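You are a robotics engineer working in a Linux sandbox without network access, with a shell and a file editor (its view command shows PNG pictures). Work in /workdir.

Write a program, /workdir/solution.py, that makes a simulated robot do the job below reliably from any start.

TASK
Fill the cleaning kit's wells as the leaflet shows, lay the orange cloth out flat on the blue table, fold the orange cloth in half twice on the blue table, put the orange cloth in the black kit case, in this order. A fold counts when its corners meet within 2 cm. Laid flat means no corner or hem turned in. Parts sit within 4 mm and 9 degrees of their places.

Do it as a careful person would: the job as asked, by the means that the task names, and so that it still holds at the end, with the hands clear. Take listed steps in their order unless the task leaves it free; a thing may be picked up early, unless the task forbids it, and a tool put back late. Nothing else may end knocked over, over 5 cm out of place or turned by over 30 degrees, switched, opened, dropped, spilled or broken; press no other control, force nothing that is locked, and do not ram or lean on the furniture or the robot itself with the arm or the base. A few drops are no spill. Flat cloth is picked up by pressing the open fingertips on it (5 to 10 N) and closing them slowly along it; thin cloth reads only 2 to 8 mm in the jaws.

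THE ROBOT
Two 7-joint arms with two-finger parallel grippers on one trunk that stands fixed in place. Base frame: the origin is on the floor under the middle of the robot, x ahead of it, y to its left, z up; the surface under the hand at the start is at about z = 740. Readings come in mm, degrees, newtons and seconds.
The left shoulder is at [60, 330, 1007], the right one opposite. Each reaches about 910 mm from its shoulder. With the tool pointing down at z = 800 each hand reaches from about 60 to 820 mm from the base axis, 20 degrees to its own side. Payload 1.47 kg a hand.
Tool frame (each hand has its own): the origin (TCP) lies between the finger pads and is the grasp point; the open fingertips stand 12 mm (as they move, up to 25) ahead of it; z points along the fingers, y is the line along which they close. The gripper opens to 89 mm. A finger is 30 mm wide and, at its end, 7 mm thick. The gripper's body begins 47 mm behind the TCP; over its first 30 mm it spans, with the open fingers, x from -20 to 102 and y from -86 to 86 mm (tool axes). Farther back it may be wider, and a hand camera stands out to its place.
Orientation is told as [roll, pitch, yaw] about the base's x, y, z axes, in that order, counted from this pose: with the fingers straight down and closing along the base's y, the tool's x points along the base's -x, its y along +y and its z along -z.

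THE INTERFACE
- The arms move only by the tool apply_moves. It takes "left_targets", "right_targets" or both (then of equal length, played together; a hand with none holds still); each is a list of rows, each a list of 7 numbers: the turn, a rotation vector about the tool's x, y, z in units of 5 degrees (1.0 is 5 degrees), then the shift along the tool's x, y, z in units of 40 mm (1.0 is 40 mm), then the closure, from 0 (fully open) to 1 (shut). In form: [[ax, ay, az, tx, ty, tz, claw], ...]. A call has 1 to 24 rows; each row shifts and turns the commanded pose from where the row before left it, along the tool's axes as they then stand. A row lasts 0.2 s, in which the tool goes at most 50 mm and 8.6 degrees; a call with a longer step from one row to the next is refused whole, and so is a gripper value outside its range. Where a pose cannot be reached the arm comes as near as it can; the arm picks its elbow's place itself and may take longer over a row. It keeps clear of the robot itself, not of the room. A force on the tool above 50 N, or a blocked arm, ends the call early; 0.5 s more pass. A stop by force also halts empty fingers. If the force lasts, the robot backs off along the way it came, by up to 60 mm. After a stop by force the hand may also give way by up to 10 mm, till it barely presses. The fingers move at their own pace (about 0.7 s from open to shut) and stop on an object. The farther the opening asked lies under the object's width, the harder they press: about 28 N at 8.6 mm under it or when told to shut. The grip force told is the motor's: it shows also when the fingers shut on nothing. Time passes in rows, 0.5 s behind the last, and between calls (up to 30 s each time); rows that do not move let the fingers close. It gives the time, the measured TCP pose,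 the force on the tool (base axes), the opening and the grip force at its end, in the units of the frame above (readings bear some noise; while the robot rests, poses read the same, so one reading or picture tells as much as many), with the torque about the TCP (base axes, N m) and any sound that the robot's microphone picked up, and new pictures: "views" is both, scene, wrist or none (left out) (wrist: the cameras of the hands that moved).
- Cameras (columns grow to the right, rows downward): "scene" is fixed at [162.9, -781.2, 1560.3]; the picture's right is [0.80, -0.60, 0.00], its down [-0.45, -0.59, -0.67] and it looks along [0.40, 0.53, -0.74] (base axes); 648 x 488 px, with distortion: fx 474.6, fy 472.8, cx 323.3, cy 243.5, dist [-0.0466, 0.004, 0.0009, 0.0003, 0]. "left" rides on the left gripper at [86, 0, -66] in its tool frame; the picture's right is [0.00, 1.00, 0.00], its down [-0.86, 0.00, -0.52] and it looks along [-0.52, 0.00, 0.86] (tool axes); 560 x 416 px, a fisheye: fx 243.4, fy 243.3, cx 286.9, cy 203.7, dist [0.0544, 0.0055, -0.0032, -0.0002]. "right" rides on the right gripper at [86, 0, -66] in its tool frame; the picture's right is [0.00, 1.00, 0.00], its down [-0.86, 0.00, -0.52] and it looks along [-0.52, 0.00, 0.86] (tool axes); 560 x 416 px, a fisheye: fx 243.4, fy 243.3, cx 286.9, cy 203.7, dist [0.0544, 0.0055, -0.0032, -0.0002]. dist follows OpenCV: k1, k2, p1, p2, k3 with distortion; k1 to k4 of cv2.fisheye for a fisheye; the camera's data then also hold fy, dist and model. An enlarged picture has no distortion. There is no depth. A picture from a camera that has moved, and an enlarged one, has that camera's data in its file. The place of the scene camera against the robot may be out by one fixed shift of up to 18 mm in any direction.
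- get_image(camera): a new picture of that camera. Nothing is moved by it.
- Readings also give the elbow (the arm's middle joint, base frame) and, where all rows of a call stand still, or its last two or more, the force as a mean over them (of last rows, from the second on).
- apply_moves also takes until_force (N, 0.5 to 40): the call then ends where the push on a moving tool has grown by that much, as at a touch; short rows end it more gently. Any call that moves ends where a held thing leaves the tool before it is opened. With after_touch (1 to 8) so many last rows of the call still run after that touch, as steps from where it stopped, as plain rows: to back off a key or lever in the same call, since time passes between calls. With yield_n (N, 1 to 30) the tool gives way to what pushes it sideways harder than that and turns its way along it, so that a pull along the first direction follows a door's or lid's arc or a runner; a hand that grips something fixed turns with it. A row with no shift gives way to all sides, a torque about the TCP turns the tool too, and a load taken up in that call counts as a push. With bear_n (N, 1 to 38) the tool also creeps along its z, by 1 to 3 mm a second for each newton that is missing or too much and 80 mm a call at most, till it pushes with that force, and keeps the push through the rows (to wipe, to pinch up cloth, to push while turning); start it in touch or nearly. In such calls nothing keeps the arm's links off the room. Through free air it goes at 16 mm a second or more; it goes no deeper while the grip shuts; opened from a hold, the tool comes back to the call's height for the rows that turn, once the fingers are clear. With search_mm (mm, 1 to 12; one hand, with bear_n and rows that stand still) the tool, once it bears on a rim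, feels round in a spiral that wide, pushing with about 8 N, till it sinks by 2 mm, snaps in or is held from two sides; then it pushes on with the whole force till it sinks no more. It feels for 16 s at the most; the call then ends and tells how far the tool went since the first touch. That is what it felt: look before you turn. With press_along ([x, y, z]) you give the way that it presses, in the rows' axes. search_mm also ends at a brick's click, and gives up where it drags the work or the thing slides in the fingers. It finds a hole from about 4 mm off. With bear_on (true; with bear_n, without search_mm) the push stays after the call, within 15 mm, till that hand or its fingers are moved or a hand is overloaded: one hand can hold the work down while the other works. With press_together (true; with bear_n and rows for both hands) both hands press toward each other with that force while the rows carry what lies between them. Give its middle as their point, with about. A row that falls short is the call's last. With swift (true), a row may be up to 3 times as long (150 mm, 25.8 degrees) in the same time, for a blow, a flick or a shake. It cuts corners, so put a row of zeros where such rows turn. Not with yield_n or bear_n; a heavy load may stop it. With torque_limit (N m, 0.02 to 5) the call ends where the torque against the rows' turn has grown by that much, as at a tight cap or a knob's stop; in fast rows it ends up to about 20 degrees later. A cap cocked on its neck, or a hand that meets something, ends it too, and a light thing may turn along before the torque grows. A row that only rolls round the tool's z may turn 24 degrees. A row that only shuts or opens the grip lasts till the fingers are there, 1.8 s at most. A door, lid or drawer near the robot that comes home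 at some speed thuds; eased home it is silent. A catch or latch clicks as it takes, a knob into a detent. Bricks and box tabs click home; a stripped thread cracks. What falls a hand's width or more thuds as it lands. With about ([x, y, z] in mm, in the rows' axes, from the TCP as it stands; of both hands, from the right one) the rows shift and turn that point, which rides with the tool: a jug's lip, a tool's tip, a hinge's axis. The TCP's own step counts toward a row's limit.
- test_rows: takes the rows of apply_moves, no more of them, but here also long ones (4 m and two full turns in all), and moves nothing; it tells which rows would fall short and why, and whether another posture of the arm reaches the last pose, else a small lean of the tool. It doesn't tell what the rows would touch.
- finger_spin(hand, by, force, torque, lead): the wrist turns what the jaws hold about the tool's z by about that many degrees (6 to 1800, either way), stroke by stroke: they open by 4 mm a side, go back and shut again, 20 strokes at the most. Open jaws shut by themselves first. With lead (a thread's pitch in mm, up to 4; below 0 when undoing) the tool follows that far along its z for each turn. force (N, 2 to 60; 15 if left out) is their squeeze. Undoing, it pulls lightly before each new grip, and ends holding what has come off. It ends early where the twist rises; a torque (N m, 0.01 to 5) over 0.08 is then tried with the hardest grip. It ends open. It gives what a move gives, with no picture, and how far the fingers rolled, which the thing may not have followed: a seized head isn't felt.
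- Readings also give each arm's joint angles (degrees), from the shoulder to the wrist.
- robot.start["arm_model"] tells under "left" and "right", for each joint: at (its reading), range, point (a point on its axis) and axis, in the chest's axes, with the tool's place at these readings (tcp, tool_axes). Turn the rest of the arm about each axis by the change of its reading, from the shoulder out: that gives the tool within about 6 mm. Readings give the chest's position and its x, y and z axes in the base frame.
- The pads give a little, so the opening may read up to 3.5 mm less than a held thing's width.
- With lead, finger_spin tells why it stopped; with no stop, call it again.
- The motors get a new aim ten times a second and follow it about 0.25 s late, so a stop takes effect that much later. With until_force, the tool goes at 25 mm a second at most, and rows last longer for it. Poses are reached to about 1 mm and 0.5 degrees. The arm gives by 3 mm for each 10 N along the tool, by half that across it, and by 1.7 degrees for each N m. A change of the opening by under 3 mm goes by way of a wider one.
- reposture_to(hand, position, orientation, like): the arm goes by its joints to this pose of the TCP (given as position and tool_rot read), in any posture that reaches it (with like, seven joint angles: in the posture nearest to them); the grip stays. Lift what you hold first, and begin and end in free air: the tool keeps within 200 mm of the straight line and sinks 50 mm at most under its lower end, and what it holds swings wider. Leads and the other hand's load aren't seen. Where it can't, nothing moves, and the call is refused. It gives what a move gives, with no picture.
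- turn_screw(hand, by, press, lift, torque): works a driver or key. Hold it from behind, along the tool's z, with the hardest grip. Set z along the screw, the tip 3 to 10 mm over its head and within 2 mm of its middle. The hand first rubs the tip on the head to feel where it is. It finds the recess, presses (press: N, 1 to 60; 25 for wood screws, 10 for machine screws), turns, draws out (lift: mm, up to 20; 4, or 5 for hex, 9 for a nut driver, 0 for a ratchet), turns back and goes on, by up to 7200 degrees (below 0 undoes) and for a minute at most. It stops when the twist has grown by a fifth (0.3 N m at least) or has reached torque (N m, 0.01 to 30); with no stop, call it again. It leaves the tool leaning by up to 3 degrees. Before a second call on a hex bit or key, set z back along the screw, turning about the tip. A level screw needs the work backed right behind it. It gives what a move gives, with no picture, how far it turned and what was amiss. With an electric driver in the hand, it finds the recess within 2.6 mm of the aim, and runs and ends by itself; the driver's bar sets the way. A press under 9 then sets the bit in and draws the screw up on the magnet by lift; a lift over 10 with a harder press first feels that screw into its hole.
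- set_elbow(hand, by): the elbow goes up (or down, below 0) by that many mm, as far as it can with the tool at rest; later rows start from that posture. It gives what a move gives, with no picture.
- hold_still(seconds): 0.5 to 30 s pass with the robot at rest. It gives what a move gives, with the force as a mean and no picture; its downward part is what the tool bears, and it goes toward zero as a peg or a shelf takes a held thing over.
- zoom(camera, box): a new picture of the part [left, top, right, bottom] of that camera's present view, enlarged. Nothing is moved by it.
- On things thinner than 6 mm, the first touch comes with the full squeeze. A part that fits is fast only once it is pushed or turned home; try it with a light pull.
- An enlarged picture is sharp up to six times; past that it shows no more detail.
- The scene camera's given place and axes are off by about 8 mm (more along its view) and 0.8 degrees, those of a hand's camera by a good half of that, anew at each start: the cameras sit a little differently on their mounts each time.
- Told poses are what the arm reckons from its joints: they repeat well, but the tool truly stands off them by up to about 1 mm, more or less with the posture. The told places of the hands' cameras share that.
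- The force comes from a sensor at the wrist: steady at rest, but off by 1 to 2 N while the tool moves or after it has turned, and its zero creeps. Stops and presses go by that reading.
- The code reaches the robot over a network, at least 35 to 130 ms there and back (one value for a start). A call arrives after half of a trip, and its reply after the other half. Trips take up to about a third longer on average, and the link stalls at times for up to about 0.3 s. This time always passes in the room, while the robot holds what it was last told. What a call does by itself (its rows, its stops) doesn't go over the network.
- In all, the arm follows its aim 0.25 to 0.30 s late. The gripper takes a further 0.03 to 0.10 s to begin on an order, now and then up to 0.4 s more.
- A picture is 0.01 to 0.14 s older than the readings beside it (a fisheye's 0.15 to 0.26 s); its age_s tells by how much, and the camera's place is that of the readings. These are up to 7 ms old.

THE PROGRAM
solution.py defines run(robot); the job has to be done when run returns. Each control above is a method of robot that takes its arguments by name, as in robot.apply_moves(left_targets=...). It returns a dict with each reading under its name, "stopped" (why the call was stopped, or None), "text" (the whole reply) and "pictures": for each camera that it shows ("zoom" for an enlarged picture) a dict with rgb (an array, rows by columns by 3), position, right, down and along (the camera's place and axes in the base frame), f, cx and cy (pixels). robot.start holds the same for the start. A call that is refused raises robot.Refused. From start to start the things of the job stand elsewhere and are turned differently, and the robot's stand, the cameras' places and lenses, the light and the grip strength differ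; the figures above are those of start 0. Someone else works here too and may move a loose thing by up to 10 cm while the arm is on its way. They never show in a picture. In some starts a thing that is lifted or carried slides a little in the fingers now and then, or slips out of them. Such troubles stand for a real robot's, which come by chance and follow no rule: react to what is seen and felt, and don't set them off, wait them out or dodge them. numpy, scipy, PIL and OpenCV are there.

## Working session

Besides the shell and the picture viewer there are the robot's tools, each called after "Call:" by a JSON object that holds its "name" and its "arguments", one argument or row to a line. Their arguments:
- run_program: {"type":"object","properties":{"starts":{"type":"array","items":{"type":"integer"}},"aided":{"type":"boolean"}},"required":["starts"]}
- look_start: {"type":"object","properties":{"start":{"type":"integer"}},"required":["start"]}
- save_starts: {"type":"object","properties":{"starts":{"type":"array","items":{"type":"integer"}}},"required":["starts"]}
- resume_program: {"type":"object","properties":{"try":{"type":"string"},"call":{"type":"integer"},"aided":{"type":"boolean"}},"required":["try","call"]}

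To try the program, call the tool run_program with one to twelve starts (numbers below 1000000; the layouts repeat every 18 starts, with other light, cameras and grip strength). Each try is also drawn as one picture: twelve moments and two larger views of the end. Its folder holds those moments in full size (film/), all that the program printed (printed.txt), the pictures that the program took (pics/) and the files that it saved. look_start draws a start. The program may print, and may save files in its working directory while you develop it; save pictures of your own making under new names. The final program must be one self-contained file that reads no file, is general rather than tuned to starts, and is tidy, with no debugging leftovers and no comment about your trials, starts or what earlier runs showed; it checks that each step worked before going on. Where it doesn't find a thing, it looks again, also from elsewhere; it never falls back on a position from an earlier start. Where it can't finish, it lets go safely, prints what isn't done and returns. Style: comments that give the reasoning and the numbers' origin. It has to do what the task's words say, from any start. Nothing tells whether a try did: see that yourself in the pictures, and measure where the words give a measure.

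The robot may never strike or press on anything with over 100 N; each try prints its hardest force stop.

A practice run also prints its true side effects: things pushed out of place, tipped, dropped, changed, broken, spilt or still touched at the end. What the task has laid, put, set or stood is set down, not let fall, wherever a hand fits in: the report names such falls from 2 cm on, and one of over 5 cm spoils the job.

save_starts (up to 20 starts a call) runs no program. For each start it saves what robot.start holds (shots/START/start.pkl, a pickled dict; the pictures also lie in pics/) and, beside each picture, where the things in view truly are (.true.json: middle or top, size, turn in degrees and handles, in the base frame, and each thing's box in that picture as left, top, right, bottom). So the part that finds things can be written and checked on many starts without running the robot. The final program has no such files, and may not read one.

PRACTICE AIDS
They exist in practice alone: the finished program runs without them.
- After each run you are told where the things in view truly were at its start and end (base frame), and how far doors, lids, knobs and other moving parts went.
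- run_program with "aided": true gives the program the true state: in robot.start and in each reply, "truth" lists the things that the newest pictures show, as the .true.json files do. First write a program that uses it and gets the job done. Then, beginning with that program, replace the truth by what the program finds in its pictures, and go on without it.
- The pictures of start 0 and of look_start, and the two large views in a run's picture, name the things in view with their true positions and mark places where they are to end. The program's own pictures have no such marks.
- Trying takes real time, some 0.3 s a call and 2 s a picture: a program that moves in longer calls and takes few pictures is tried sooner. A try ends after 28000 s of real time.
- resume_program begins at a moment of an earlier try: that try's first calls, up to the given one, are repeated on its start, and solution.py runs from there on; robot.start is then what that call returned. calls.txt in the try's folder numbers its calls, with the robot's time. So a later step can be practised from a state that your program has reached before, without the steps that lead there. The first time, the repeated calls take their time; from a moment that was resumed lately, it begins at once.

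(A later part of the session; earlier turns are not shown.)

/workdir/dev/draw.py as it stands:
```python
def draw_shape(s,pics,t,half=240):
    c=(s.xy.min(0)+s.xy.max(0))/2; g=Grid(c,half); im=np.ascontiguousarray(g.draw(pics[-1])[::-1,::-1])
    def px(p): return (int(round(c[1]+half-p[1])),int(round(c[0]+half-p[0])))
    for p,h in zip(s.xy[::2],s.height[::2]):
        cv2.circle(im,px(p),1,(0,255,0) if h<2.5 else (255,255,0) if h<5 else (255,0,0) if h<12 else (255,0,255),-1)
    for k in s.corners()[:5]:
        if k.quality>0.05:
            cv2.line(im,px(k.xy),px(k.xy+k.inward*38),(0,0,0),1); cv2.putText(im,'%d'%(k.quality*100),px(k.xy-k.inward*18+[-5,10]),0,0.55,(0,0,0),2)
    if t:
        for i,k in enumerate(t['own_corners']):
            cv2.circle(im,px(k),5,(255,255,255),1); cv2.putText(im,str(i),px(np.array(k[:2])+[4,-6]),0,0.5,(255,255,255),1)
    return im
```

```bash
cd /workdir && cat src/p4_cloth.py | head -420
```

```text
# ------------------------------------------------------------------------ seeing the cloth

SIDE = 297.0  # of the square cloth, measured lying flat

# A place to pinch: a point of the edge, the way into the cloth, how much it looks like a
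# corner (0 to 1), and how far along the outline it lies.
Spot = namedtuple('Spot', 'xy inward quality along', defaults=[1.0, 0])


def bell(value, width):
    return np.exp(-0.5 * (value / width) ** 2)


def aligned(pics, grid):
    """Shift each camera so that the bare table coincides: postures leave errors of up to 3 mm."""
    matches = [(i, j, table_matches(pics[i], pics[j], grid)) for i, j in combinations(range(len(pics)), 2)]

    def moved(shifts):
        return [remounted(pic, shift) for pic, shift in zip(pics, shifts.reshape(-1, 6))]

    def misfit(shifts):
        now = moved(shifts)
        prior = shifts.reshape(-1, 6) / [3, 3, 3, 0.5, 0.5, 0.5]
        return np.concatenate([mismatch(now[i], now[j], pairs) for i, j, pairs in matches] + [prior.ravel()])

    return moved(robust_fit(misfit, np.zeros(6 * len(pics))))


def largest_patch(mask):
    contours, _ = cv2.findContours(mask.astype(np.uint8), cv2.RETR_EXTERNAL, cv2.CHAIN_APPROX_NONE)
    return max(contours, key=cv2.contourArea, default=None)


def evenly(loop):
    """A closed curve resampled to points 1 mm apart in plan."""
    loop = np.vstack([loop, loop[:1]])
    run_length = np.append(0, np.cumsum(norm(np.diff(loop[:, :2], axis=0))))
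    return np.column_stack([np.interp(np.arange(run_length[-1]), run_length, column) for column in loop.T])


class Shape:
    """The cloth's outline, anticlockwise, with each point's height over the table."""

    def __init__(self, pics, grid):
        depths = []  # for each picture, how deep each place on the table lies in the cloth's silhouette
        for pic in pics:
            contour = largest_patch(grid.share(pic, 'orange') > 0.5)
            mask = cv2.drawContours(np.zeros(grid.xy.shape[:2], np.uint8), [contour], 0, 1, -1)
            inner, outer = (cv2.distanceTransform(m, cv2.DIST_L2, 5) for m in (mask, 1 - mask))
            depths.append(cv2.GaussianBlur(inner - outer - mask + 0.5, (0, 0), 1))
        loop = evenly(gaussian_filter1d(grid.point(contour[:, 0, ::-1]), 1.2, axis=0, mode='wrap'))
        # A point's height is the one at which it lies on the other silhouettes' edges too.
        heights = np.arange(-3, 70, 0.5)
        pixels = project(pics[-1], at(loop, TABLE_Z))
        trials = np.array([on_plane(pics[-1], pixels, TABLE_Z + height) for height in heights])
        misses = sum(np.minimum(abs(grid.read(depth, on_plane(pic, project(pic, trials), TABLE_Z)[..., :2]) - 0.5), 8)
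                     for pic, depth in zip(pics[:-1], depths))
        best = (gaussian_filter1d(misses, 3, axis=1, mode='wrap') + 0.02 * heights[:, None]).argmin(0)
        height = gaussian_filter1d(heights[best], 1.5, mode='wrap')
        points = evenly(on_plane(pics[-1], pixels, TABLE_Z + height[:, None]))
        self.xy, self.height = points[:, :2], points[:, 2] - TABLE_Z
        self.polygon = self.xy.astype(np.float32)
        moments = cv2.moments(self.polygon)
        self.area = moments['m00']
        self.middle = np.array([moments['m10'], moments['m01']]) / self.area

    def depth(self, xy):
        return cv2.pointPolygonTest(self.polygon, (float(xy[0]), float(xy[1])), True)

    def edges(self, first, last):
        """For every point, the stretch from `first` to `last` mm further on: its start, its
        way, and how much it looks like a hem, which is straight and lies on the table."""
        steps = np.linspace(first, last, 13).astype(int)
        points = np.array([np.roll(self.xy, -step, 0) for step in steps])
        way = unit(points[-1] - points[0])
        stray = abs(cross(points - points[0], way)).max(0)
        height = np.median([np.roll(self.height, -step) for step in steps], 0)
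        return points[0], way, bell(stray, 5) * (0.25 + 0.75 * bell(np.maximum(height - 3, 0), 6))

    def corners(self):
        """Likely corners, best first. A creased tip is blunt, so hems that stop short count too."""
        found = []
        for short, trust in ((4, 1.0), (14, 0.85), (26, 0.7)):
            (a, way_a, hem_a), (b, way_b, hem_b) = (self.edges(s * short, s * (short + 36)) for s in (1, -1))
            sine = np.maximum(cross(way_a, way_b), 0.3)
            angle = np.degrees(np.arctan2(cross(way_a, way_b), np.sum(way_a * way_b, 1))) % 360
            back_a, back_b = cross(a - b, way_b) / sine, cross(a - b, way_a) / sine
            quality = trust * hem_a * hem_b * bell(angle - 90, 15) * bell(back_a - back_b, 15)
            found += map(Spot, a - way_a * back_a[:, None], unit(way_a + way_b), quality, range(len(a)))
        spots = []
        for spot in sorted((s for s in found if s.quality > 0.005), key=lambda s: -s.quality):
            if all(abs(wrap(spot.along - other.along, len(self.xy))) > 45 for other in spots):
                spots.append(spot)
        return spots

    def best_hem(self):
        """The two corners that look most like the ends of one hem, anticlockwise, or None."""
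        best, ends = 0.12, None
        for first, last in permutations(self.corners(), 2):
            length = (last.along - first.along) % len(self.xy)
            low = np.mean(np.roll(self.height, -first.along)[:length] < 5)  # a folded edge stands higher
            # Blunt tips and pleats shorten the outline between them, but nothing lengthens it.
            fit = bell(min(length - SIDE + 15, 0), 45) * bell(max(length - SIDE, 0), 15)
            score = np.sqrt(first.quality * last.quality) * fit * min(2 * low, 1)
            bulge = abs(cross(np.roll(self.xy, -first.along, 0)[:length] - first.xy, unit(last.xy - first.xy))).max()
            if score > best and norm(first.xy - last.xy) > 190 and bulge < 70:
                best, ends = score, (first, last)
        return ends

    def flanks(self):
        """Spots 45 inside the outline, for when no corner can be had; the more central the better."""
        inward = left_of(unit(np.roll(self.xy, -15, 0) - np.roll(self.xy, 15, 0)))
        points = self.xy + 45 * inward
        return [Spot(points[i], inward[i], 0.02 * bell(norm(points[i] - self.middle), 150), i)
                for i in range(0, len(points), 25)]

    def quad(self):
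        """Where the four best straight edges meet: far left, near left, near right, far right."""
        corners = cv2.boxPoints(cv2.minAreaRect(self.polygon)).astype(float)
        corners = np.array(sorted(corners, key=lambda c: heading(c - self.middle) % 360))
        for _ in range(2):
            lines = []
            for a, b in zip(corners, np.roll(corners, -1, 0)):
                probes = a + np.outer(np.linspace(0.14, 0.86, 30), b - a)
                nearest = self.polygon[norm(self.xy - probes[:, None]).argmin(1)]
                way, point = cv2.fitLine(nearest, cv2.DIST_HUBER, 0, 0.01, 0.01).reshape(2, 2)
                lines.append([*left_of(way), left_of(way) @ point])
            pairs = np.stack([np.roll(lines, 1, 0), lines], 1)
            corners = np.array([np.linalg.lstsq(pair[:, :2], pair[:, 2], rcond=None)[0] for pair in pairs], float)
        return corners

    def sides(self):
        """The lengths of the far, left, near and right sides."""
        corners = self.quad()
        return norm(corners - np.roll(corners, 1, 0))

    def lacks(self):
        """How far the cloth stops short of each corner of its quad."""
        return -np.array([self.depth(corner) for corner in self.quad()])

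    def is_flat(self):
        """The smallest tip that turns in lacks 15 mm, the narrowest hem 20."""
        return self.area > 0.96 * SIDE ** 2 and self.sides().min() > SIDE - 12 and self.lacks().max() < 14


def near_edge(pics, grid, guess):
    """The x at which the blue begins, or the guess if the pictures don't show it."""
    found = []
    for pic in pics:
        blue, seen = grid.share(pic, 'table'), grid.seen(pic) & (grid.share(pic, 'orange') < 0.5)
        rows = np.flatnonzero(abs(grid.xy[:, 0, 0] - guess) < 20)
        if len(rows) > 35:
            clear = seen[rows].all(0) & (blue[rows[:3]].max(0) < 0.1) & (blue[rows[-3:]].min(0) > 0.9)
            found += list(grid.xy[rows[-1], 0, 0] + 0.5 - blue[rows].sum(0)[clear])
    return float(np.median(found)) if len(found) > 60 else guess


def cloth_in(pic, grid):
    """The middle of the cloth as the picture shows it and whether all of it is in view, or None."""
    contour = largest_patch(grid.share(pic, 'orange') > 0.5)
    if contour is None or cv2.contourArea(contour) * grid.cell ** 2 < 2000:
        return None
    rows, cols = contour[:, 0, ::-1].T
    in_view = cv2.erode(grid.seen(pic).astype(np.uint8), disc(3), borderValue=0)
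    points = grid.xy[rows, cols]
    return (points.min(0) + points.max(0)) / 2, bool(in_view[rows, cols].all())


# ---------------------------------------------------------------------- handling the cloth

class Cloth:
    """Lays the cloth flat, folds it and stows it."""
    GAP = 55.0  # jaws before a pinch
    BITE = 38.0  # inner finger to hem; with less the cloth doesn't buckle up into the jaws

    def __init__(self, arms, eyes, table, case, seen):
        self.arms, self.eyes, self.table, self.case = arms, eyes, table, case
        self.where = seen
        self.clearance = table.clearance(case)
        self.place = self.free_place()
        self.edge = self.place[0] - SIDE / 2 - 40  # the table's near edge; every look refines it
        # Where the cloth's left side goes for work at that edge: the left wrist must stay 300
        # from its own shoulder, and the right hand needs 100 beside the case.
        self.lane = max(523 - self.edge / 2, case.point(outline(0, CASE_HALF)[0])[:, 1].max() + 100 + SIDE)

    def free_place(self):
        """The middle of the free square nearest to the robot, with room for fingers all round."""
        clear = (self.clearance > 40) & (self.case.distance(self.table.grid.xy) > 80)
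        cells = int(SIDE / self.table.grid.cell) | 1
        places = self.table.grid.xy[cv2.erode(clear.astype(np.uint8), np.ones((cells, cells))) > 0]
        places = places[places[:, 1] > self.case.xy[1] + SIDE]
        if not len(places):
            raise Setback('there is no room for the cloth on the table')
        return places[(places[:, 0] + 0.2 * abs(places[:, 1] - 60)).argmin()]

    def look(self, hand='left', half=270.0, height=450.0):
        """Find the cloth's outline, beginning where it was last."""
        self.arms.park(OTHER[hand])
        elsewhere = [self.place + (0, y) for y in (0, 280, -250)]
        for _ in range(6):
            pics = self.eyes.views(hand, self.where, half, height)
            grid = Grid(self.where, half + 60)
            found = [cloth_in(pic, grid) for pic in pics]
            if all(f and f[1] for f in found):
                pics = aligned(pics, grid)
                shape = Shape(pics, grid)
                self.where, self.edge = shape.middle, near_edge(pics, grid, self.edge)
                return shape
            if any(found):
                self.where = np.mean([f[0] for f in found if f], 0)
            elif elsewhere:
                self.where = elsewhere.pop(0)
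            half, height = 330.0, 450.0
        raise Setback('the orange cloth is not to be seen')

    # ---- pinching and letting go

    def pinch(self, grips):
        """Pinch at the spots; grips maps each hand to its spot and yaw.

        A tip that stands up is caught by closing the jaws just over the table, which spares it
        a pleat. Elsewhere the inner finger pins the cloth and stays where it is, for it would
        drag all of it along; the outer one starts on the table and pushes the hem into a ridge.
        """
        arms = self.arms

        def jaws(inner, gap, height):
            return {hand: by_tips(hand, spot.xy + spot.inward * (inner - gap / 2), height, yaw, gap=gap)
                    for hand, (spot, yaw) in grips.items()}

        arms.travel(jaws(30, 40, 32), gaps=dict.fromkeys(grips, 40))
        arms.move(jaws(30, 40, 4), step=10)
        arms.feel(jaws(20, 0, 3.5), step=1.5, gaps=dict.fromkeys(grips, 0))
        arms.grip(dict.fromkeys(grips, 0))
        grips = {hand: grip for hand, grip in grips.items() if not self.holds(hand)}
        if grips:
            arms.move(jaws(20, 0, 14))
            arms.move(jaws(self.BITE, self.GAP, 12), step=3, gaps=dict.fromkeys(grips, self.GAP))
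            force = arms.bear(grips, 5)
            arms.feel({hand: arms.shifted(hand, spot.inward * self.GAP / 2) for hand, (spot, _) in grips.items()},
                      step=2.3, gaps=dict.fromkeys(grips, 0), bear_n=force + 2)
            arms.grip(dict.fromkeys(grips, 0))
            self.check_hold(grips)

    def pluck(self, hand, xy, yaw):
        """Draw up a ridge between both fingers, which takes the top layer alone."""
        force = self.press(hand, by_tips(hand, xy, 12, yaw, gap=self.GAP), self.GAP, 7)
        self.arms.grip({hand: 0}, rows=12, bear_n=force)
        self.arms.grip({hand: 0})
        self.check_hold([hand])

    def holds(self, hand):
        return self.arms.opening[hand] < 1 and self.arms.gap(hand) > 0.7  # one layer reads 1.5 or more

    def check_hold(self, hands):
        if not all(map(self.holds, hands)):
            raise Setback('the cloth is not in the fingers')

    def carry(self, paths, **options):
        self.arms.move(paths, **options)
        self.check_hold(paths)

    def release(self, ways, gap=46.0, stroke=32.0):
        """Let go of edges that were laid down going the given ways.

        The leading finger opens alone, so the edge falls forward. The pinch has creased it;
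        the trailing finger strokes it outward and presses it down.
        """
        arms, gaps = self.arms, dict.fromkeys(ways, gap)
        arms.feel({hand: arms.shifted(hand, way * gap / 2) for hand, way in ways.items()}, step=4, gaps=gaps)
        arms.grip(gaps)
        if stroke:
            arms.move({hand: arms.shifted(hand, way * stroke, -2) for hand, way in ways.items()}, step=6)
            arms.grip(gaps, rows=6, bear_n=6)
        arms.move({hand: arms.shifted(hand, z=60) for hand in ways}, step=20)

    def drop(self):
        """After a setback, lower what is still held onto the table and let go."""
        arms = self.arms
        hands = list(filter(self.holds, HANDS))
        if hands:
            arms.feel({hand: arms.shifted(hand, z=min(TABLE_Z + 65 - arms.tcp(hand)[2], 0)) for hand in hands}, step=25)
            self.where = arms.tcp(hands[0])[:2]
        arms.grip({hand: max(arms.opening[hand], 46.0) for hand in HANDS})

    def grip_at(self, hand, spot, wanted):
        """The spot and yaw nearest to the wanted yaw that the wrist allows, and how safe they are."""
        middle = mid_yaw(hand, spot.xy)
        yaw = np.clip(wanted, middle - 160, middle + 160)
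        spot = spot._replace(inward=turned(spot.inward, yaw - wanted))
        centre = spot.xy + spot.inward * (self.BITE - self.GAP / 2)
        fingers = centre + turned([(x, y) for x in (-15, 15) for y in (-35, 35)], yaw)
        free = self.table.grid.read(self.clearance, fingers).min() > 2 and self.case.distance(fingers).min() > 15
        lean = by_tips(hand, centre, 0, yaw)[4:]  # a lean along the jaws' way lifts one finger off
        return (spot, yaw), free * bell(yaw - wanted, 25) * bell(norm(lean), 12) * bell(lean @ spot.inward, 4)

    # ---- laying flat

    def lay_flat(self):
        done = ['']
        for _ in range(14):
            shape = self.look()
            lacks = shape.lacks()
            spread = shape.area > 0.85 * SIDE ** 2 and abs(shape.sides()[2] - SIDE) < 15 and lacks[1:3].max() < 25
            hem = shape.area > 0.35 * SIDE ** 2 and shape.best_hem()  # a heap shows only false ones
            grips, swing, safety = self.hem_grips(hem) if hem else (None, 0, 0)
            try:
                if spread and done[-1] != 'smooth' and ((lacks > 8) & (lacks < 35)).any():
                    done.append('smooth')
                    self.smooth(shape)
                elif shape.is_flat():
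                    return shape
                elif spread:
                    done.append('edge')
                    self.lay_by_edge(shape)
                elif hem and safety < 0.25 and done[-2:] != ['turn'] * 2:
                    done.append('turn')
                    self.where = self.place + (40, 0)
                    self.slide(shape.middle, self.where, -swing)
                elif safety > 0.1 and done[-2:] != ['two'] * 2:
                    done.append('two')
                    self.lay_by_two(grips)
                else:
                    again = done[-1] == 'one' and shape.area > 0.35 * SIDE ** 2
                    done.append('ridge' if again else 'one')
                    self.lay_by_one(shape, again)
            except Setback as setback:
                print(f'laying the cloth flat: {setback}')
                self.drop()
        raise Setback('the cloth does not lie flat')

    def smooth(self, shape):
        """Stroke out the tips that stand up or lie turned over.

        The inner finger pins the cloth; a lean of 4 lets the outer one skim it as the jaws open.
        """
        arms, hand = self.arms, 'left'
        for corner, lack in zip(shape.quad(), shape.lacks()):
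            if 8 < lack < 35:
                outward, gap = unit(corner - shape.middle), max(2 * lack + 15, 52)
                middle = mid_yaw(hand, corner)
                yaw = middle + wrap(heading(outward) + 90 - middle, 180)
                start, end = (by_tips(hand, corner - outward * (gap - g / 2), 12 + g * 0.035, yaw, 4 * outward, g)
                              for g in (6, gap))
                force = self.press(hand, start, 6, 6)
                arms.feel({hand: arms.pose(hand) + end - start}, step=2, gaps={hand: gap}, bear_n=force)
                arms.grip({hand: gap})
                arms.move({hand: arms.shifted(hand, z=50)}, step=20)

    def press(self, hand, q, gap, force):
        """Bear on the cloth from the pose q, which is 12 over it. Gives the force to keep asking for."""
        arms = self.arms
        arms.travel({hand: q + [0, 0, 28, 0, 0, 0]}, gaps={hand: gap})
        arms.move({hand: q}, step=10)
        return arms.bear([hand], force)

    def hem_grips(self, ends):
        """Grips for a hem's two ends, the hem's angle to the table's edge, and how safe they are."""
        swing, grips, safety = wrap(heading(ends[0].xy - ends[1].xy) - 90), {}, 1.0
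        for hand, spot in zip(HANDS, ends):
            twist = wrap(heading(spot.inward) - swing)
            grips[hand], safe = self.grip_at(hand, spot, ABREAST[hand] + swing + twist)
            safety *= safe
        return grips, swing, safety * (abs(swing) < 60)  # beyond that, one arm is in the other's way

    def lay_by_one(self, shape, by_ridge):
        """Hang the cloth from one corner and trail it toward the near right, turning it over.

        It opens to a kite, with one hem lying straight along the near side. A kite whose sides
        have closed stays closed when hung from either end, so that is hung from its flank.
        """
        arms, hand, yaw = self.arms, 'left', 160.0
        way = direction(yaw + 90)
        options = [self.grip_at(hand, spot, yaw + wrap(heading(spot.inward) - heading(way)))
                   for spot in shape.flanks() + ([] if by_ridge else shape.corners())]
        (spot, grip_yaw), safety = max(options, key=lambda option: option[0][0].quality * option[1])
        if safety < 0.01:
            raise Setback('no part of the cloth can be pinched')
        if shape.depth(spot.xy) > 12:
            self.pluck(hand, spot.xy, grip_yaw)
        else:
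            self.pinch({hand: (spot, grip_yaw)})
        end = self.place + (10, -70)

        def before(distance, height):
            return by_tips(hand, end - way * distance, height, yaw)

        self.carry({hand: [arms.shifted(hand, z=150), before(440, 420)]}, step=35)
        self.carry({hand: [before(120, 65), before(0, 10)]}, step=30)
        self.where = end - way * 160
        self.release({hand: way})

    def abreast(self, width, *stops):
        """Paths for two hands that hold the cloth between them.

        A stop gives the fingertips' distance from the near side of the place and their height,
        then how far the fingers lean toward each other and how far the jaws turn inward.
        """
        return {hand: [by_tips(hand, self.place + (x - SIDE / 2, side * width / 2), z,
                               ABREAST[hand] - side * twist, (0, -side * lean)) for x, z, lean, twist in stops]
                for hand, side in SIDEWAYS.items()}

    def width(self):
        return norm(self.arms.tips('left') - self.arms.tips('right'))

    def lay_by_two(self, grips):
        """Hang the cloth from two corners, pull the hem taut and trail it toward the robot.

        The fingers point along the cloth's diagonals, or its side hems would curl.
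        """
        arms = self.arms
        self.pinch(grips)
        self.carry({hand: arms.shifted(hand, z=140) for hand in HANDS}, step=30)
        self.carry(self.abreast(self.width() - 10, (170, 320, 35, 0)), step=30)
        arms.feel(self.abreast(310, (170, 320, 35, 0)), step=5, until_force=2.5)
        self.check_hold(HANDS)
        taut = self.width() - 6
        # The lower hem lands at a flat angle, from as far out as there is room, or its tips would tuck under.
```

```bash
cd /workdir && cat src/p4_cloth.py | tail -n +421; cat src/p5_run.py; cat build.sh; ls dev
```

```text
        far_side = self.place + np.column_stack([np.ones(9), np.linspace(-1, 1, 9)]) * SIDE / 2
        far = SIDE + min(self.table.grid.read(self.clearance, far_side).min() - 5, 90)
        self.carry(self.abreast(taut, (far, 300, 35, 0)), step=30)
        self.carry(self.abreast(taut, (far - 85, 255, 35, 0), (180, 130, 30, 15), (105, 50, 12, 35), (28, 10, 0, 45)), step=25)
        self.where = self.place
        self.release({hand: unit([-1, side]) for hand, side in SIDEWAYS.items()})

    def lay_by_edge(self, shape):
        """Hang the cloth from its near side and draw it over the table's edge.

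        That wipes out pleats and loose hems. It also turns the cloth over, so that a tip which
        was creased under lies on top, where it can be stroked out.
        """
        starts = self.take_corners(self.overhang(shape, 2))
        stops = ((45, 70, 45, 50), (130, 140, 90, 55), (150, 320, 90, 55), (-8, 320, 90, 55), (-8, 215, 90, 55),
                 (190, 90, 120, 55), (290, 40, 160, 50), (340, 14, 175, 45))
        self.carry({hand: [by_tips(hand, starts[hand] + (x, -2 * side), z, 180 + side * roll, (0, -side * lean))
                           for x, z, roll, lean in stops] for hand, side in SIDEWAYS.items()}, step=22)
        self.where = np.mean(list(starts.values()), 0) + (200, 0)
        self.withdraw(HANDS)

    # ---- working at the table's edge

    def slide(self, xy, goal, angle):
        """Press the open fingers on the cloth at xy, and move and turn it; all of it follows."""
        arms, hand = self.arms, 'left'
        arms.park('right')
        force = self.press(hand, by_tips(hand, xy, 12, mid_yaw(hand, xy) - angle / 2, gap=MAX_GAP), MAX_GAP, 5)
        arms.feel({hand: arms.pose(hand) + [*(goal - xy), 0, angle, 0, 0]}, step=12, turn=4, bear_n=force)
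        arms.move({hand: arms.shifted(hand, z=60)}, step=20)

    def overhang(self, shape, side, by=21.0):
        """Slide the cloth so that one side (0 far, 1 left, 2 near, 3 right) juts out over the near edge.

        Up to 21 it stands out level; any more of it droops.
        """
        corners = np.roll(shape.quad(), 2 - side, 0)
        for _ in range(3):
            angle = wrap(90 - heading(corners[1] - corners[2]))
            goal = turned(corners - corners[1], angle) + (self.edge - by, self.lane)
            self.where = goal.mean(0)
            self.slide(corners.mean(0), self.where, angle)
            now = self.look(half=220, height=380)
            corners = now.quad()
            if now.area < 0.93 * shape.area:
                break
            if abs(corners[1:3, 0] - self.edge + by).max() < 5 and abs(corners[1, 1] - self.lane) < 25:
                return corners
        raise Setback('the cloth did not follow the hand to the edge')

    def take(self, grips, layers):
        """Close the jaws on both faces of the overhang; grips give each hand's fingertips their place."""
        arms, gap = self.arms, 56.0
        ways = {hand: np.array([0, -SIDEWAYS[hand]]) for hand in grips}

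        def lower_finger(*stops):
            """Paths that bring the lower fingertip so far back, away from the table and up."""
            rise = gap / 2 * np.sqrt(0.5)
            return {hand: [by_tips(hand, grips[hand] + way * (rise - back) - (away, 0), z + rise, 180, 45 * way, gap)
                           for back, away, z in stops] for hand, way in ways.items()}

        arms.travel({hand: path[0] for hand, path in lower_finger((45, 8, 50)).items()}, gaps=dict.fromkeys(grips, gap))
        free = {hand: arms.force(hand) for hand in grips}
        # Once the finger touches, it only moves up and outward, or it would roll the corner under.
        arms.move(lower_finger((45, 8, -34), (-6, 0, -34), (0, 5, -16), (0, 0, -9)), step=10)
        arms.move({hand: by_tips(hand, grips[hand], 2, 180, 45 * way) for hand, way in ways.items()},
                  step=1.5, gaps=dict.fromkeys(grips, 0))
        arms.grip(dict.fromkeys(grips, 0))
        for _ in range(3):  # closing pulls the cloth taut between two hands, whose arms give 0.7 mm a newton
            pull = min((arms.force(hand) - free[hand])[:2] @ way for hand, way in ways.items())
            if pull > 1.5 and len(grips) == 2:
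                arms.move({hand: arms.shifted(hand, 0.6 * pull * way) for hand, way in ways.items()})
        if not all(0.7 < arms.gap(hand) < 2.5 + 1.5 * layers for hand in grips):
            arms.move(lower_finger((0, 0, -9)), step=3, gaps=dict.fromkeys(grips, gap))
            arms.move(lower_finger((20, 4, 0), (45, 8, 5), (45, 8, 60)), step=10)
            raise Setback('the cloth did not come to lie flat between the jaws')

    def take_corners(self, corners, layers=1):
        """Take the two near corners from the sides. Gives the fingertips' places."""
        self.take({hand: np.array([self.edge - 18, corner[1] - SIDEWAYS[hand] * 26])
                   for hand, corner in zip(HANDS, corners[1:3])}, layers)
        return {hand: self.arms.tips(hand)[:2] for hand in HANDS}

    def withdraw(self, hands, by=30.0):
        """Raise the upper finger alone, then draw the lower one out from under the cloth.

        A folded edge springs open to some 15 mm and would stay caught in narrower jaws.
        """
        arms, gap = self.arms, 40.0
        backs = {hand: -unit(arms.pose(hand)[4:]) for hand in hands}
        rise = (gap - 6) / 2 * np.sqrt(0.5)
        arms.feel({hand: arms.shifted(hand, -rise * back, rise) for hand, back in backs.items()},
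                  step=2.5, gaps=dict.fromkeys(hands, gap))
        arms.move({hand: [arms.shifted(hand, by * back, 6), arms.shifted(hand, (by + 10) * back, 80)]
                   for hand, back in backs.items()}, step=10)

    def fold(self, shape, side):
        """Turn one side over onto the opposite one, corner onto corner."""
        corners = self.overhang(shape, side)
        starts = self.take_corners(corners, round(SIDE ** 2 / shape.area))
        shear, paths = (corners[0] - corners[1] + corners[3] - corners[2])[1] / 2, {}
        for hand, near, far in zip(HANDS, corners[[1, 2]], corners[[0, 3]]):
            start, side = starts[hand], SIDEWAYS[hand]
            end = np.array([far[0] - (start[0] - near[0]) - 4, start[1] + shear - side])
            paths[hand] = [by_tips(hand, start + (end - start) * (1 - np.cos(np.pi * share)) / 2 - (0, side * 2 * np.sin(np.pi * share)),
                                   2 + 95 * np.sin(np.pi * share) + 12 * share, 180 + side * 175 * share,
                                   (0, -side * (45 + 15 * np.sin(np.pi * share))))
                           for share in np.linspace(0, 1, 13)[1:]]
        self.carry(paths, step=18)
        self.where = np.average(corners, 0, [3, 1, 1, 3])
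        self.withdraw(HANDS)

    def stow(self, shape):
        arms, hand = self.arms, 'right'
        corner = self.overhang(shape, 0, 25)[2]
        arms.park('left')
        xy = np.array([self.edge - 18, corner[1] + 30])
        self.take({hand: xy}, 4)
        self.carry({hand: [by_tips(hand, xy + shift, z, yaw, (0, 45))
                           for shift, z, yaw in ((25, 60, 150), (75, 140, 105), (110, 240, 90))]}, step=15)
        tray, skew = self.case.point(TRAY_MIDDLE), wrap(self.case.yaw, 90)
        stops = [by_tips(hand, tray + turned(xy, skew), z, yaw + skew, 45 * direction(450 - yaw + skew))
                 for xy, z, yaw in (((70, -70), 240, 225), ((70, -70), 195, 225), ((15, -20), 135, 215),
                                    ((-35, 22), 70, 195), ((-62, 44), 18, 182))]
        self.carry({hand: [by_tips(hand, tray + (40, 150), 250, 160, (-42, 15)), stops[0]]}, step=25)
        self.carry({hand: stops[1:]}, step=10)
        self.where = tray
        self.withdraw([hand], 26)


def run(robot):
    arms = Arms(robot)
    eyes = Eyes(arms)
    pics = eyes.calibrate()
    table = Table(pics['left'] + pics['right'])
    kit = Kit(arms, eyes, table)
    kit.fill()
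    seen = [cloth_in(pic, table.grid) for pic in pics['left']]
    cloth = Cloth(arms, eyes, table, kit.case, np.mean([s[0] for s in seen if s], 0))
    for step in (lambda: cloth.fold(cloth.lay_flat(), 2), lambda: cloth.fold(cloth.look(half=210, height=330), 1),
                 lambda: cloth.stow(cloth.look(half=150, height=300))):
        step()
    cloth.look('right', half=150, height=330)
#!/bin/bash
cd /workdir; cat src/p[1-5]_*.py > dev/sol.py
if [ "$1" = final ]; then cp dev/sol.py solution.py; else cat dev/sol.py $1 dev/shim.py > solution.py; fi
python3 -m py_compile solution.py; python3 -m pyflakes dev/sol.py 2>/dev/null; wc -l dev/sol.py
B
C
G
L
S
T
W
__pycache__
_e.py
base.py
calib.py
cam.py
counter
dbg.py
draw.py
e1.py
e2.py
e3.py
e4.py
e5.py
ed.py
exp.py
ik.py
mont.py
mounts022.pkl
queue
shim.py
sol.py
t1.py
t2.py
t3.py
t4.py
t5.py
t6.py
t7.py
tip.py
watch.py
x.py
```

```bash
cd /workdir && cat dev/shim.py dev/watch.py; cat dev/S; cat dev/ed.py; cat dev/B; cat dev/e5.py
```

```text
# ---- development shim (not part of the final file)
import os as _os, pickle as _pickle, sys as _sys, time as _time, traceback as _tb, builtins as _bi
_LOG=None; _N=[0]; _TRUTH={}; _CALL=[0]
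def _log(*a):
    global _LOG
    _LOG=_LOG or open('log.txt','a'); _bi.print(*a,file=_LOG,flush=True)
def print(*a): _log('PRINT',*a)
def _f(v,n=0): return np.round(np.asarray(v,float),n).tolist() if n else [int(round(x)) for x in np.ravel(v)]
def _keep(name,obj):
    _os.makedirs('my',exist_ok=True); _pickle.dump(obj,open(f'my/{_CALL[0]:03d}_{name}.pkl','wb'))
def _snap(name,rgb):
    _os.makedirs('my',exist_ok=True); cv2.imwrite(f'my/{_CALL[0]:03d}_{name}.jpg',np.ascontiguousarray(rgb[...,::-1]))
class _Spy:
    def __init__(s,r): s._r=r; s.start=r.start; s.Refused=r.Refused
    def __getattr__(s,name):
        fn=getattr(s._r,name)
        def call(**k):
            who='>'.join([f.name for f in _tb.extract_stack()[:-1] if f.filename.endswith('solution.py') and f.name not in('run','play','feel','move','call','wrapped','<module>','<lambda>','<listcomp>')][-3:])
            try: r=fn(**k)
            except Exception as e: _log('REFUSED',who,name,e); raise
            _CALL[0]+=1
            t=''
            for x in r.get('truth',[]):
                if 'centre' not in x: continue
                v=(_f(x['own_corners']),x.get('lies_open')) if 'own_corners' in x else (_f(x['centre']),x.get('yaw'),x.get('tilt'))
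                old=_TRUTH.get(x['name']); _TRUTH[x['name']]=dict(x,v=v,call=_CALL[0])
                if old and old['v']!=v: t+=f" |{x['name'][:6]} {v}"
            if 'left_position' in r:
                hs=[h for h in HANDS if h+'_targets' in k or k.get('hand')==h]
                o={a:b for a,b in k.items() if a in('until_force','bear_n','search_mm')}
                ex=[l.replace('the force on the tool changed by as much as was asked','touch').split('; the comm')[0][:260] for l in r['text'].split('\n') if l and not l.startswith(('left_','right_','left joints','right joints','chest','clock','truth'))]
                _log(_CALL[0],r['clock'],who,o or '',*[f"{h[0]}{_f(r[h+'_position'])}{_f(r[h+'_tool_rot'])} g{r[h+'_finger_gap']} F{_f(r[h+'_ft_force'])}"+(str(r[h+'_torque']) if 'insert' in who else '')+f" J{_f(r[h+'_joint angles']+[r[h+'_elbow'][2]])}" for h in hs],ex or '',t)
            elif t: _log(_CALL[0],who,t)
            return r
        return call
def _watch(owner,name,after):
    fn=owner[name] if isinstance(owner,dict) else getattr(owner,name)
    def wrapped(*a,**k):
        r=fn(*a,**k)
        try: after(r,*a,**k)
        except Exception: _log('WATCH',_tb.format_exc())
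        return r
    if isinstance(owner,dict): owner[name]=wrapped
    else: setattr(owner,name,wrapped)
_run=run
def run(robot):
    exec(open('/workdir/dev/watch.py').read(),globals())
    try: _run(_Spy(robot))
    except Exception: _log("CRASH",_tb.format_exc()[-700:].replace("\n"," ¦ "))
    _log('END')
def _w(r,s):
    _log('SURVEY case',_f(s.case.xy,1),round(s.case.yaw,1),{p.name[:4]:_f(m) for p,m in s.marks.items()},[int(s.seated(p)) for p in PARTS])
_watch(Kit,'survey',_w)
def _w(r,s,part,xy):
    t=_TRUTH.get(part.name); _log('TOP',part.name,_f(r[0],1),round(r[1],1),t and (_f(r[0]-t['centre'][:2],1),round(wrap(r[1]-t['yaw'],180),1)))
_watch(Kit,'top',_w)
def _w(r,s): _log('CAL',{h:(_f(s.mount[h],2),_f(s.gain[h],2)) for h in HANDS}); _keep('cal',(s.mount,s.gain))
_watch(Eyes,'calibrate',_w)
_sys.path.insert(0,'/workdir/dev')
exec(open('/workdir/dev/draw.py').read(),globals())
def _w(r,s,pics,grid):
    t=_TRUTH.get('orange cloth'); _keep('shape',(pics,grid.xy[len(grid.xy)//2,len(grid.xy)//2].copy(),len(grid.xy)//2,t))
    _snap('shape',draw_shape(s,pics,t))
    K=np.array(t['own_corners'])[:,:2] if t else np.zeros((4,2)); q=s.quad()
    _log('SHAPE area %.3f'%(s.area/SIDE**2),t and t['lies_open'],'corners',[(_f(c.xy),round(c.quality,2).item(),int(norm(K-c.xy).argmin()),int(norm(K-c.xy).min())) for c in s.corners()[:5]],'sides',_f(norm(q-np.roll(q,1,0))),'lack',_f([-s.depth(c) for c in q]),'K',t and _f(t['own_corners']))
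_watch(Shape,'__init__',_w)
def _w(r,s,*a): _log('PLACE',s.place); _keep('ctx',(s.eyes.mount,s.eyes.gain,s.table.free,tuple(s.case)))
_watch(Cloth,'__init__',_w)

_watch(globals(),'near_edge',lambda r,p,g,e:_log('EDGE %.1f'%r))
def _pre(name):
    fn=getattr(Cloth,name)
    def wrapped(*a,**k): _log('STEP',name if name!='fold' else 'fold_once' if a[1].area>6e4 else 'fold_again',_CALL[0]); return fn(*a,**k)
    setattr(Cloth,name,wrapped)
for _n in ('lay_by_one','lay_by_two','smooth','lay_by_edge','fold','slide','stow'):
    if hasattr(Cloth,_n): _pre(_n)
#!/usr/bin/env python3
# summary of a batch: steps and true corner state after each
import sys,glob,re,numpy as np,itertools as it
for d in sorted(glob.glob(f'/workdir/runs/{sys.argv[1]}*'),key=lambda d:(d.split('/')[-1][:3],int(d.split('start')[-1]))):
    out=[]; step='heap'; clock=0; skip=fresh=0
    for l in open(d+'/log.txt'):
        w=l.split()
        if not w: continue
        if w[0].isdigit() and re.match(r'[\d.]+$',w[1]): clock=w[1]
        if w[:2]==['STEP','slide'] and fresh: skip=1
        elif w[0]=='SHAPE' and skip: skip=0
        elif w[0]=='STEP': fresh=1; step=w[1].replace('lay_by_','').replace('fold_','')+'@'+w[2]
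        elif w[0] in('PRINT','REFUSED','VARIANT','NOTE'): out.append('<'+l.strip()[len(w[0])+1:][:110].replace('laying the cloth flat: ','').replace('the cloth is not in the fingers','miss')+'>')
        elif w[0] in('CRASH','WATCH'): out.append('!!'+(l.split('Setback:')[-1].strip() if 'Setback:' in l else l.strip()[-300:]))
        elif w[0]=='SHAPE':
            m=re.search(r'sides (.*) lack (.*) K (.*)',l); sides,lack,K=[eval(x) for x in m.groups()]
            j=lambda v:','.join('%d'%round(x) for x in v)
            t=f'{step}:'; fresh=0
            K=np.reshape(K,(4,3)).astype(float) if K else None
            if step[:4] in('once','agai','stow','tidy'):
                t+=f' s{j(sides)}'
                if K is not None:
                    D=np.linalg.norm(K[:,None]-K,axis=2)
                    if step[:4]=='once':
                        p=min((((0,1),(3,2)),((0,3),(1,2))),key=lambda p:D[p[0]]+D[p[1]]); t+=''.join(f' {a}-{b}({j(K[a]-K[b])})' for a,b in p)
                    else:
                        b=K[:,2].argmin(); t+=''.join(f' {i}({j(K[i]-K[b])})' for i in np.argsort(K[:,2],kind='stable')[1:])+f' MAX {D.max():.0f}'
            elif step!='heap':
                t+=f' {float(w[2]):.2f}'
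                if float(w[2])>.88: t+=f' l{j(lack)}'+(f' z{j(K[:,2]-740)}' if K is not None else '')
            if step!='heap': out.append(t)
    print(d.split('/')[-1].replace('_start','/'),f'{float(clock):.0f}s',' | '.join(out))
P1,P2,P3,P4,P5=['/workdir/src/'+x for x in('p1_base.py','p2_eyes.py','p3_kit.py','p4_cloth.py','p5_run.py')]
import re
def sub(f,a,b,n=1):
    s=open(f).read(); assert s.count(a)>=1,(f,a); open(f,'w').write(s.replace(a,b) if n==0 else s.replace(a,b,n))
def fn(f,name,new):
    "replace the def of that name"
    s=open(f).read(); m=re.search(r'^( *)def '+name+r'\(',s,re.M); assert m,name
    ind=len(m.group(1)); e=re.compile(r'\n\n+(?= {0,%d}\S)|\n*\Z'%ind).search(s,m.end())
    open(f,'w').write(s[:m.start()]+new.strip('\n')+s[e.start():] if new else s[:m.start()]+s[e.end():])
#!/bin/bash
cd /workdir; cat dev/x.py $1 > dev/_e.py; ./build.sh dev/_e.py; date

def run(robot):
    arms=Arms(robot)
    arms.grip({'right':0},rows=4,bear_n=8,search_mm=5)
    _log(arms.state['text'][-600:])
    arms.grip({'right':0},rows=4,bear_n=8,views='scene')
    arms.grip({'right':0},rows=4,bear_n=8,search_mm=5,views='scene')
```

```bash
cd /workdir && cat dev/G dev/W dev/T; ls runs | tail -30; ls runs/036_start4 runs/036_start4/my | head -40
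```

```text
#!/usr/bin/env python3
# slides (hand shift -> cloth lag) and grasp gaps of a batch
import sys,glob,re,numpy as np
for d in sorted(glob.glob(f'/workdir/runs/{sys.argv[1]}*'),key=lambda d:int(d.split('start')[-1])):
    out=[];K=None;h0=None;gaps=[]
    for l in open(d+'/log.txt'):
        m=re.search(r'\|orange \((\[.*?\])',l) or re.search(r' K (\[.*\])',l)
        if m: K=np.reshape(eval(m.group(1)),(4,3))
        p=re.search(r' l(\[.*?\])(\[.*?\]) g\S+ F(\[.*?\])',l)
        if 'slide>press>travel' in l: K0=K
        if 'slide>press>grip' in l: h0=eval(p.group(1)); f0=eval(p.group(3))[2]
        elif h0 and re.search(r'>slide  l',l):
            dh=np.array(eval(p.group(1)))-h0; dk=(K-K0).mean(0)
            if np.linalg.norm(K[0]-K[2])>350: out.append('%d:%d(z%d,F%d-%d)'%(np.linalg.norm(dh[:2]),np.linalg.norm((dh-dk)[:2]),h0[2]-740,f0,eval(p.group(3))[2]))
            h0=None
        if 'take>grip' in l: gaps.append('/'.join(re.findall(r' g(\d\S*)',l)))
    print(d.split('start')[-1],' '.join(out),'|',' '.join(gaps))
#!/usr/bin/env python3
# corner offsets through a step (stow, fold_again): W glob step
import sys,glob,re,numpy as np
for d in sorted(sum([glob.glob('/workdir/runs/'+g.replace('/','_start')) for g in sys.argv[2:]],[])):
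    on=0;out=[]
    for l in open(d+'/log.txt'):
        w=l.split()
        if l.startswith('STEP') and w[1]!='slide': on=w[1]==sys.argv[1]; order=None
        m=re.search(r'\|orange \((\[.*?\])',l)
        if on and m and re.search('take|carry|withdraw|lay',w[2]) and 'travel' not in w[2] and 'grip' not in w[2]:
            K=np.reshape(eval(m.group(1)),(4,3)); j=lambda v:','.join(map(str,v))
            out.append(w[2].split('>')[-1][0]+f'[{j(K[2]-[0,0,740])}]'+' '.join(j(K[i]-K[2]) for i in (3,0,1)))
    if out: print(d[14:].replace('_start','/'),' | '.join(out))
#!/bin/bash
# T run first last [width]: log lines of calls first..last, compact
awk -v a=$2 -v b=$3 '$1~/^[0-9]+$/{n=$1} n>=a&&n<=b' /workdir/runs/${1/\//_start}/log.txt | grep -v "views\|shot\|^EDGE\|^STEP\|^CRASH" | sed -E "${KEEP:-s/\|(solv|swab|reel|black)[^|]*//g};"' s/, /,/g; '"${J:-s/ J\[[^]]*\]//g}"'; s/corners.*sides//; s/\{.bear_n[^}]*\}/BEAR/; s/\|orange//; s/ +/ /g; s/^([0-9]+) [0-9.]+ ([a-z_]+>)*([a-z_]+)/\1 \3/; s/out of reach,approached as far as the arm can: row [0-9]+//g; s/ F\[-?[01],-?[01],-?[01]\]//g' | cut -c1-${4:-260}
034_start5
034_start7
034_start8
034_start9
035_start0
035_start10
035_start11
035_start13
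035_start17
035_start2
035_start3
035_start4
035_start5
035_start7
035_start8
035_start9
036_start0
036_start10
036_start11
036_start14
036_start15
036_start16
036_start2
036_start4
036_start6
036_start7
036_start8
036_start9
037_start15
038_start2
runs/036_start4:
calls.txt
film
film.png
log.txt
my
pics
printed.txt
solution.py

runs/036_start4/my:
017_cal.pkl
090_ctx.pkl
097_shape.jpg
097_shape.pkl
120_shape.jpg
120_shape.pkl
147_shape.jpg
147_shape.pkl
159_shape.jpg
159_shape.pkl
171_shape.jpg
171_shape.pkl
191_shape.jpg
191_shape.pkl
203_shape.jpg
203_shape.pkl
215_shape.jpg
215_shape.pkl
234_shape.jpg
234_shape.pkl
247_shape.jpg
247_shape.pkl
265_shape.jpg
265_shape.pkl
```

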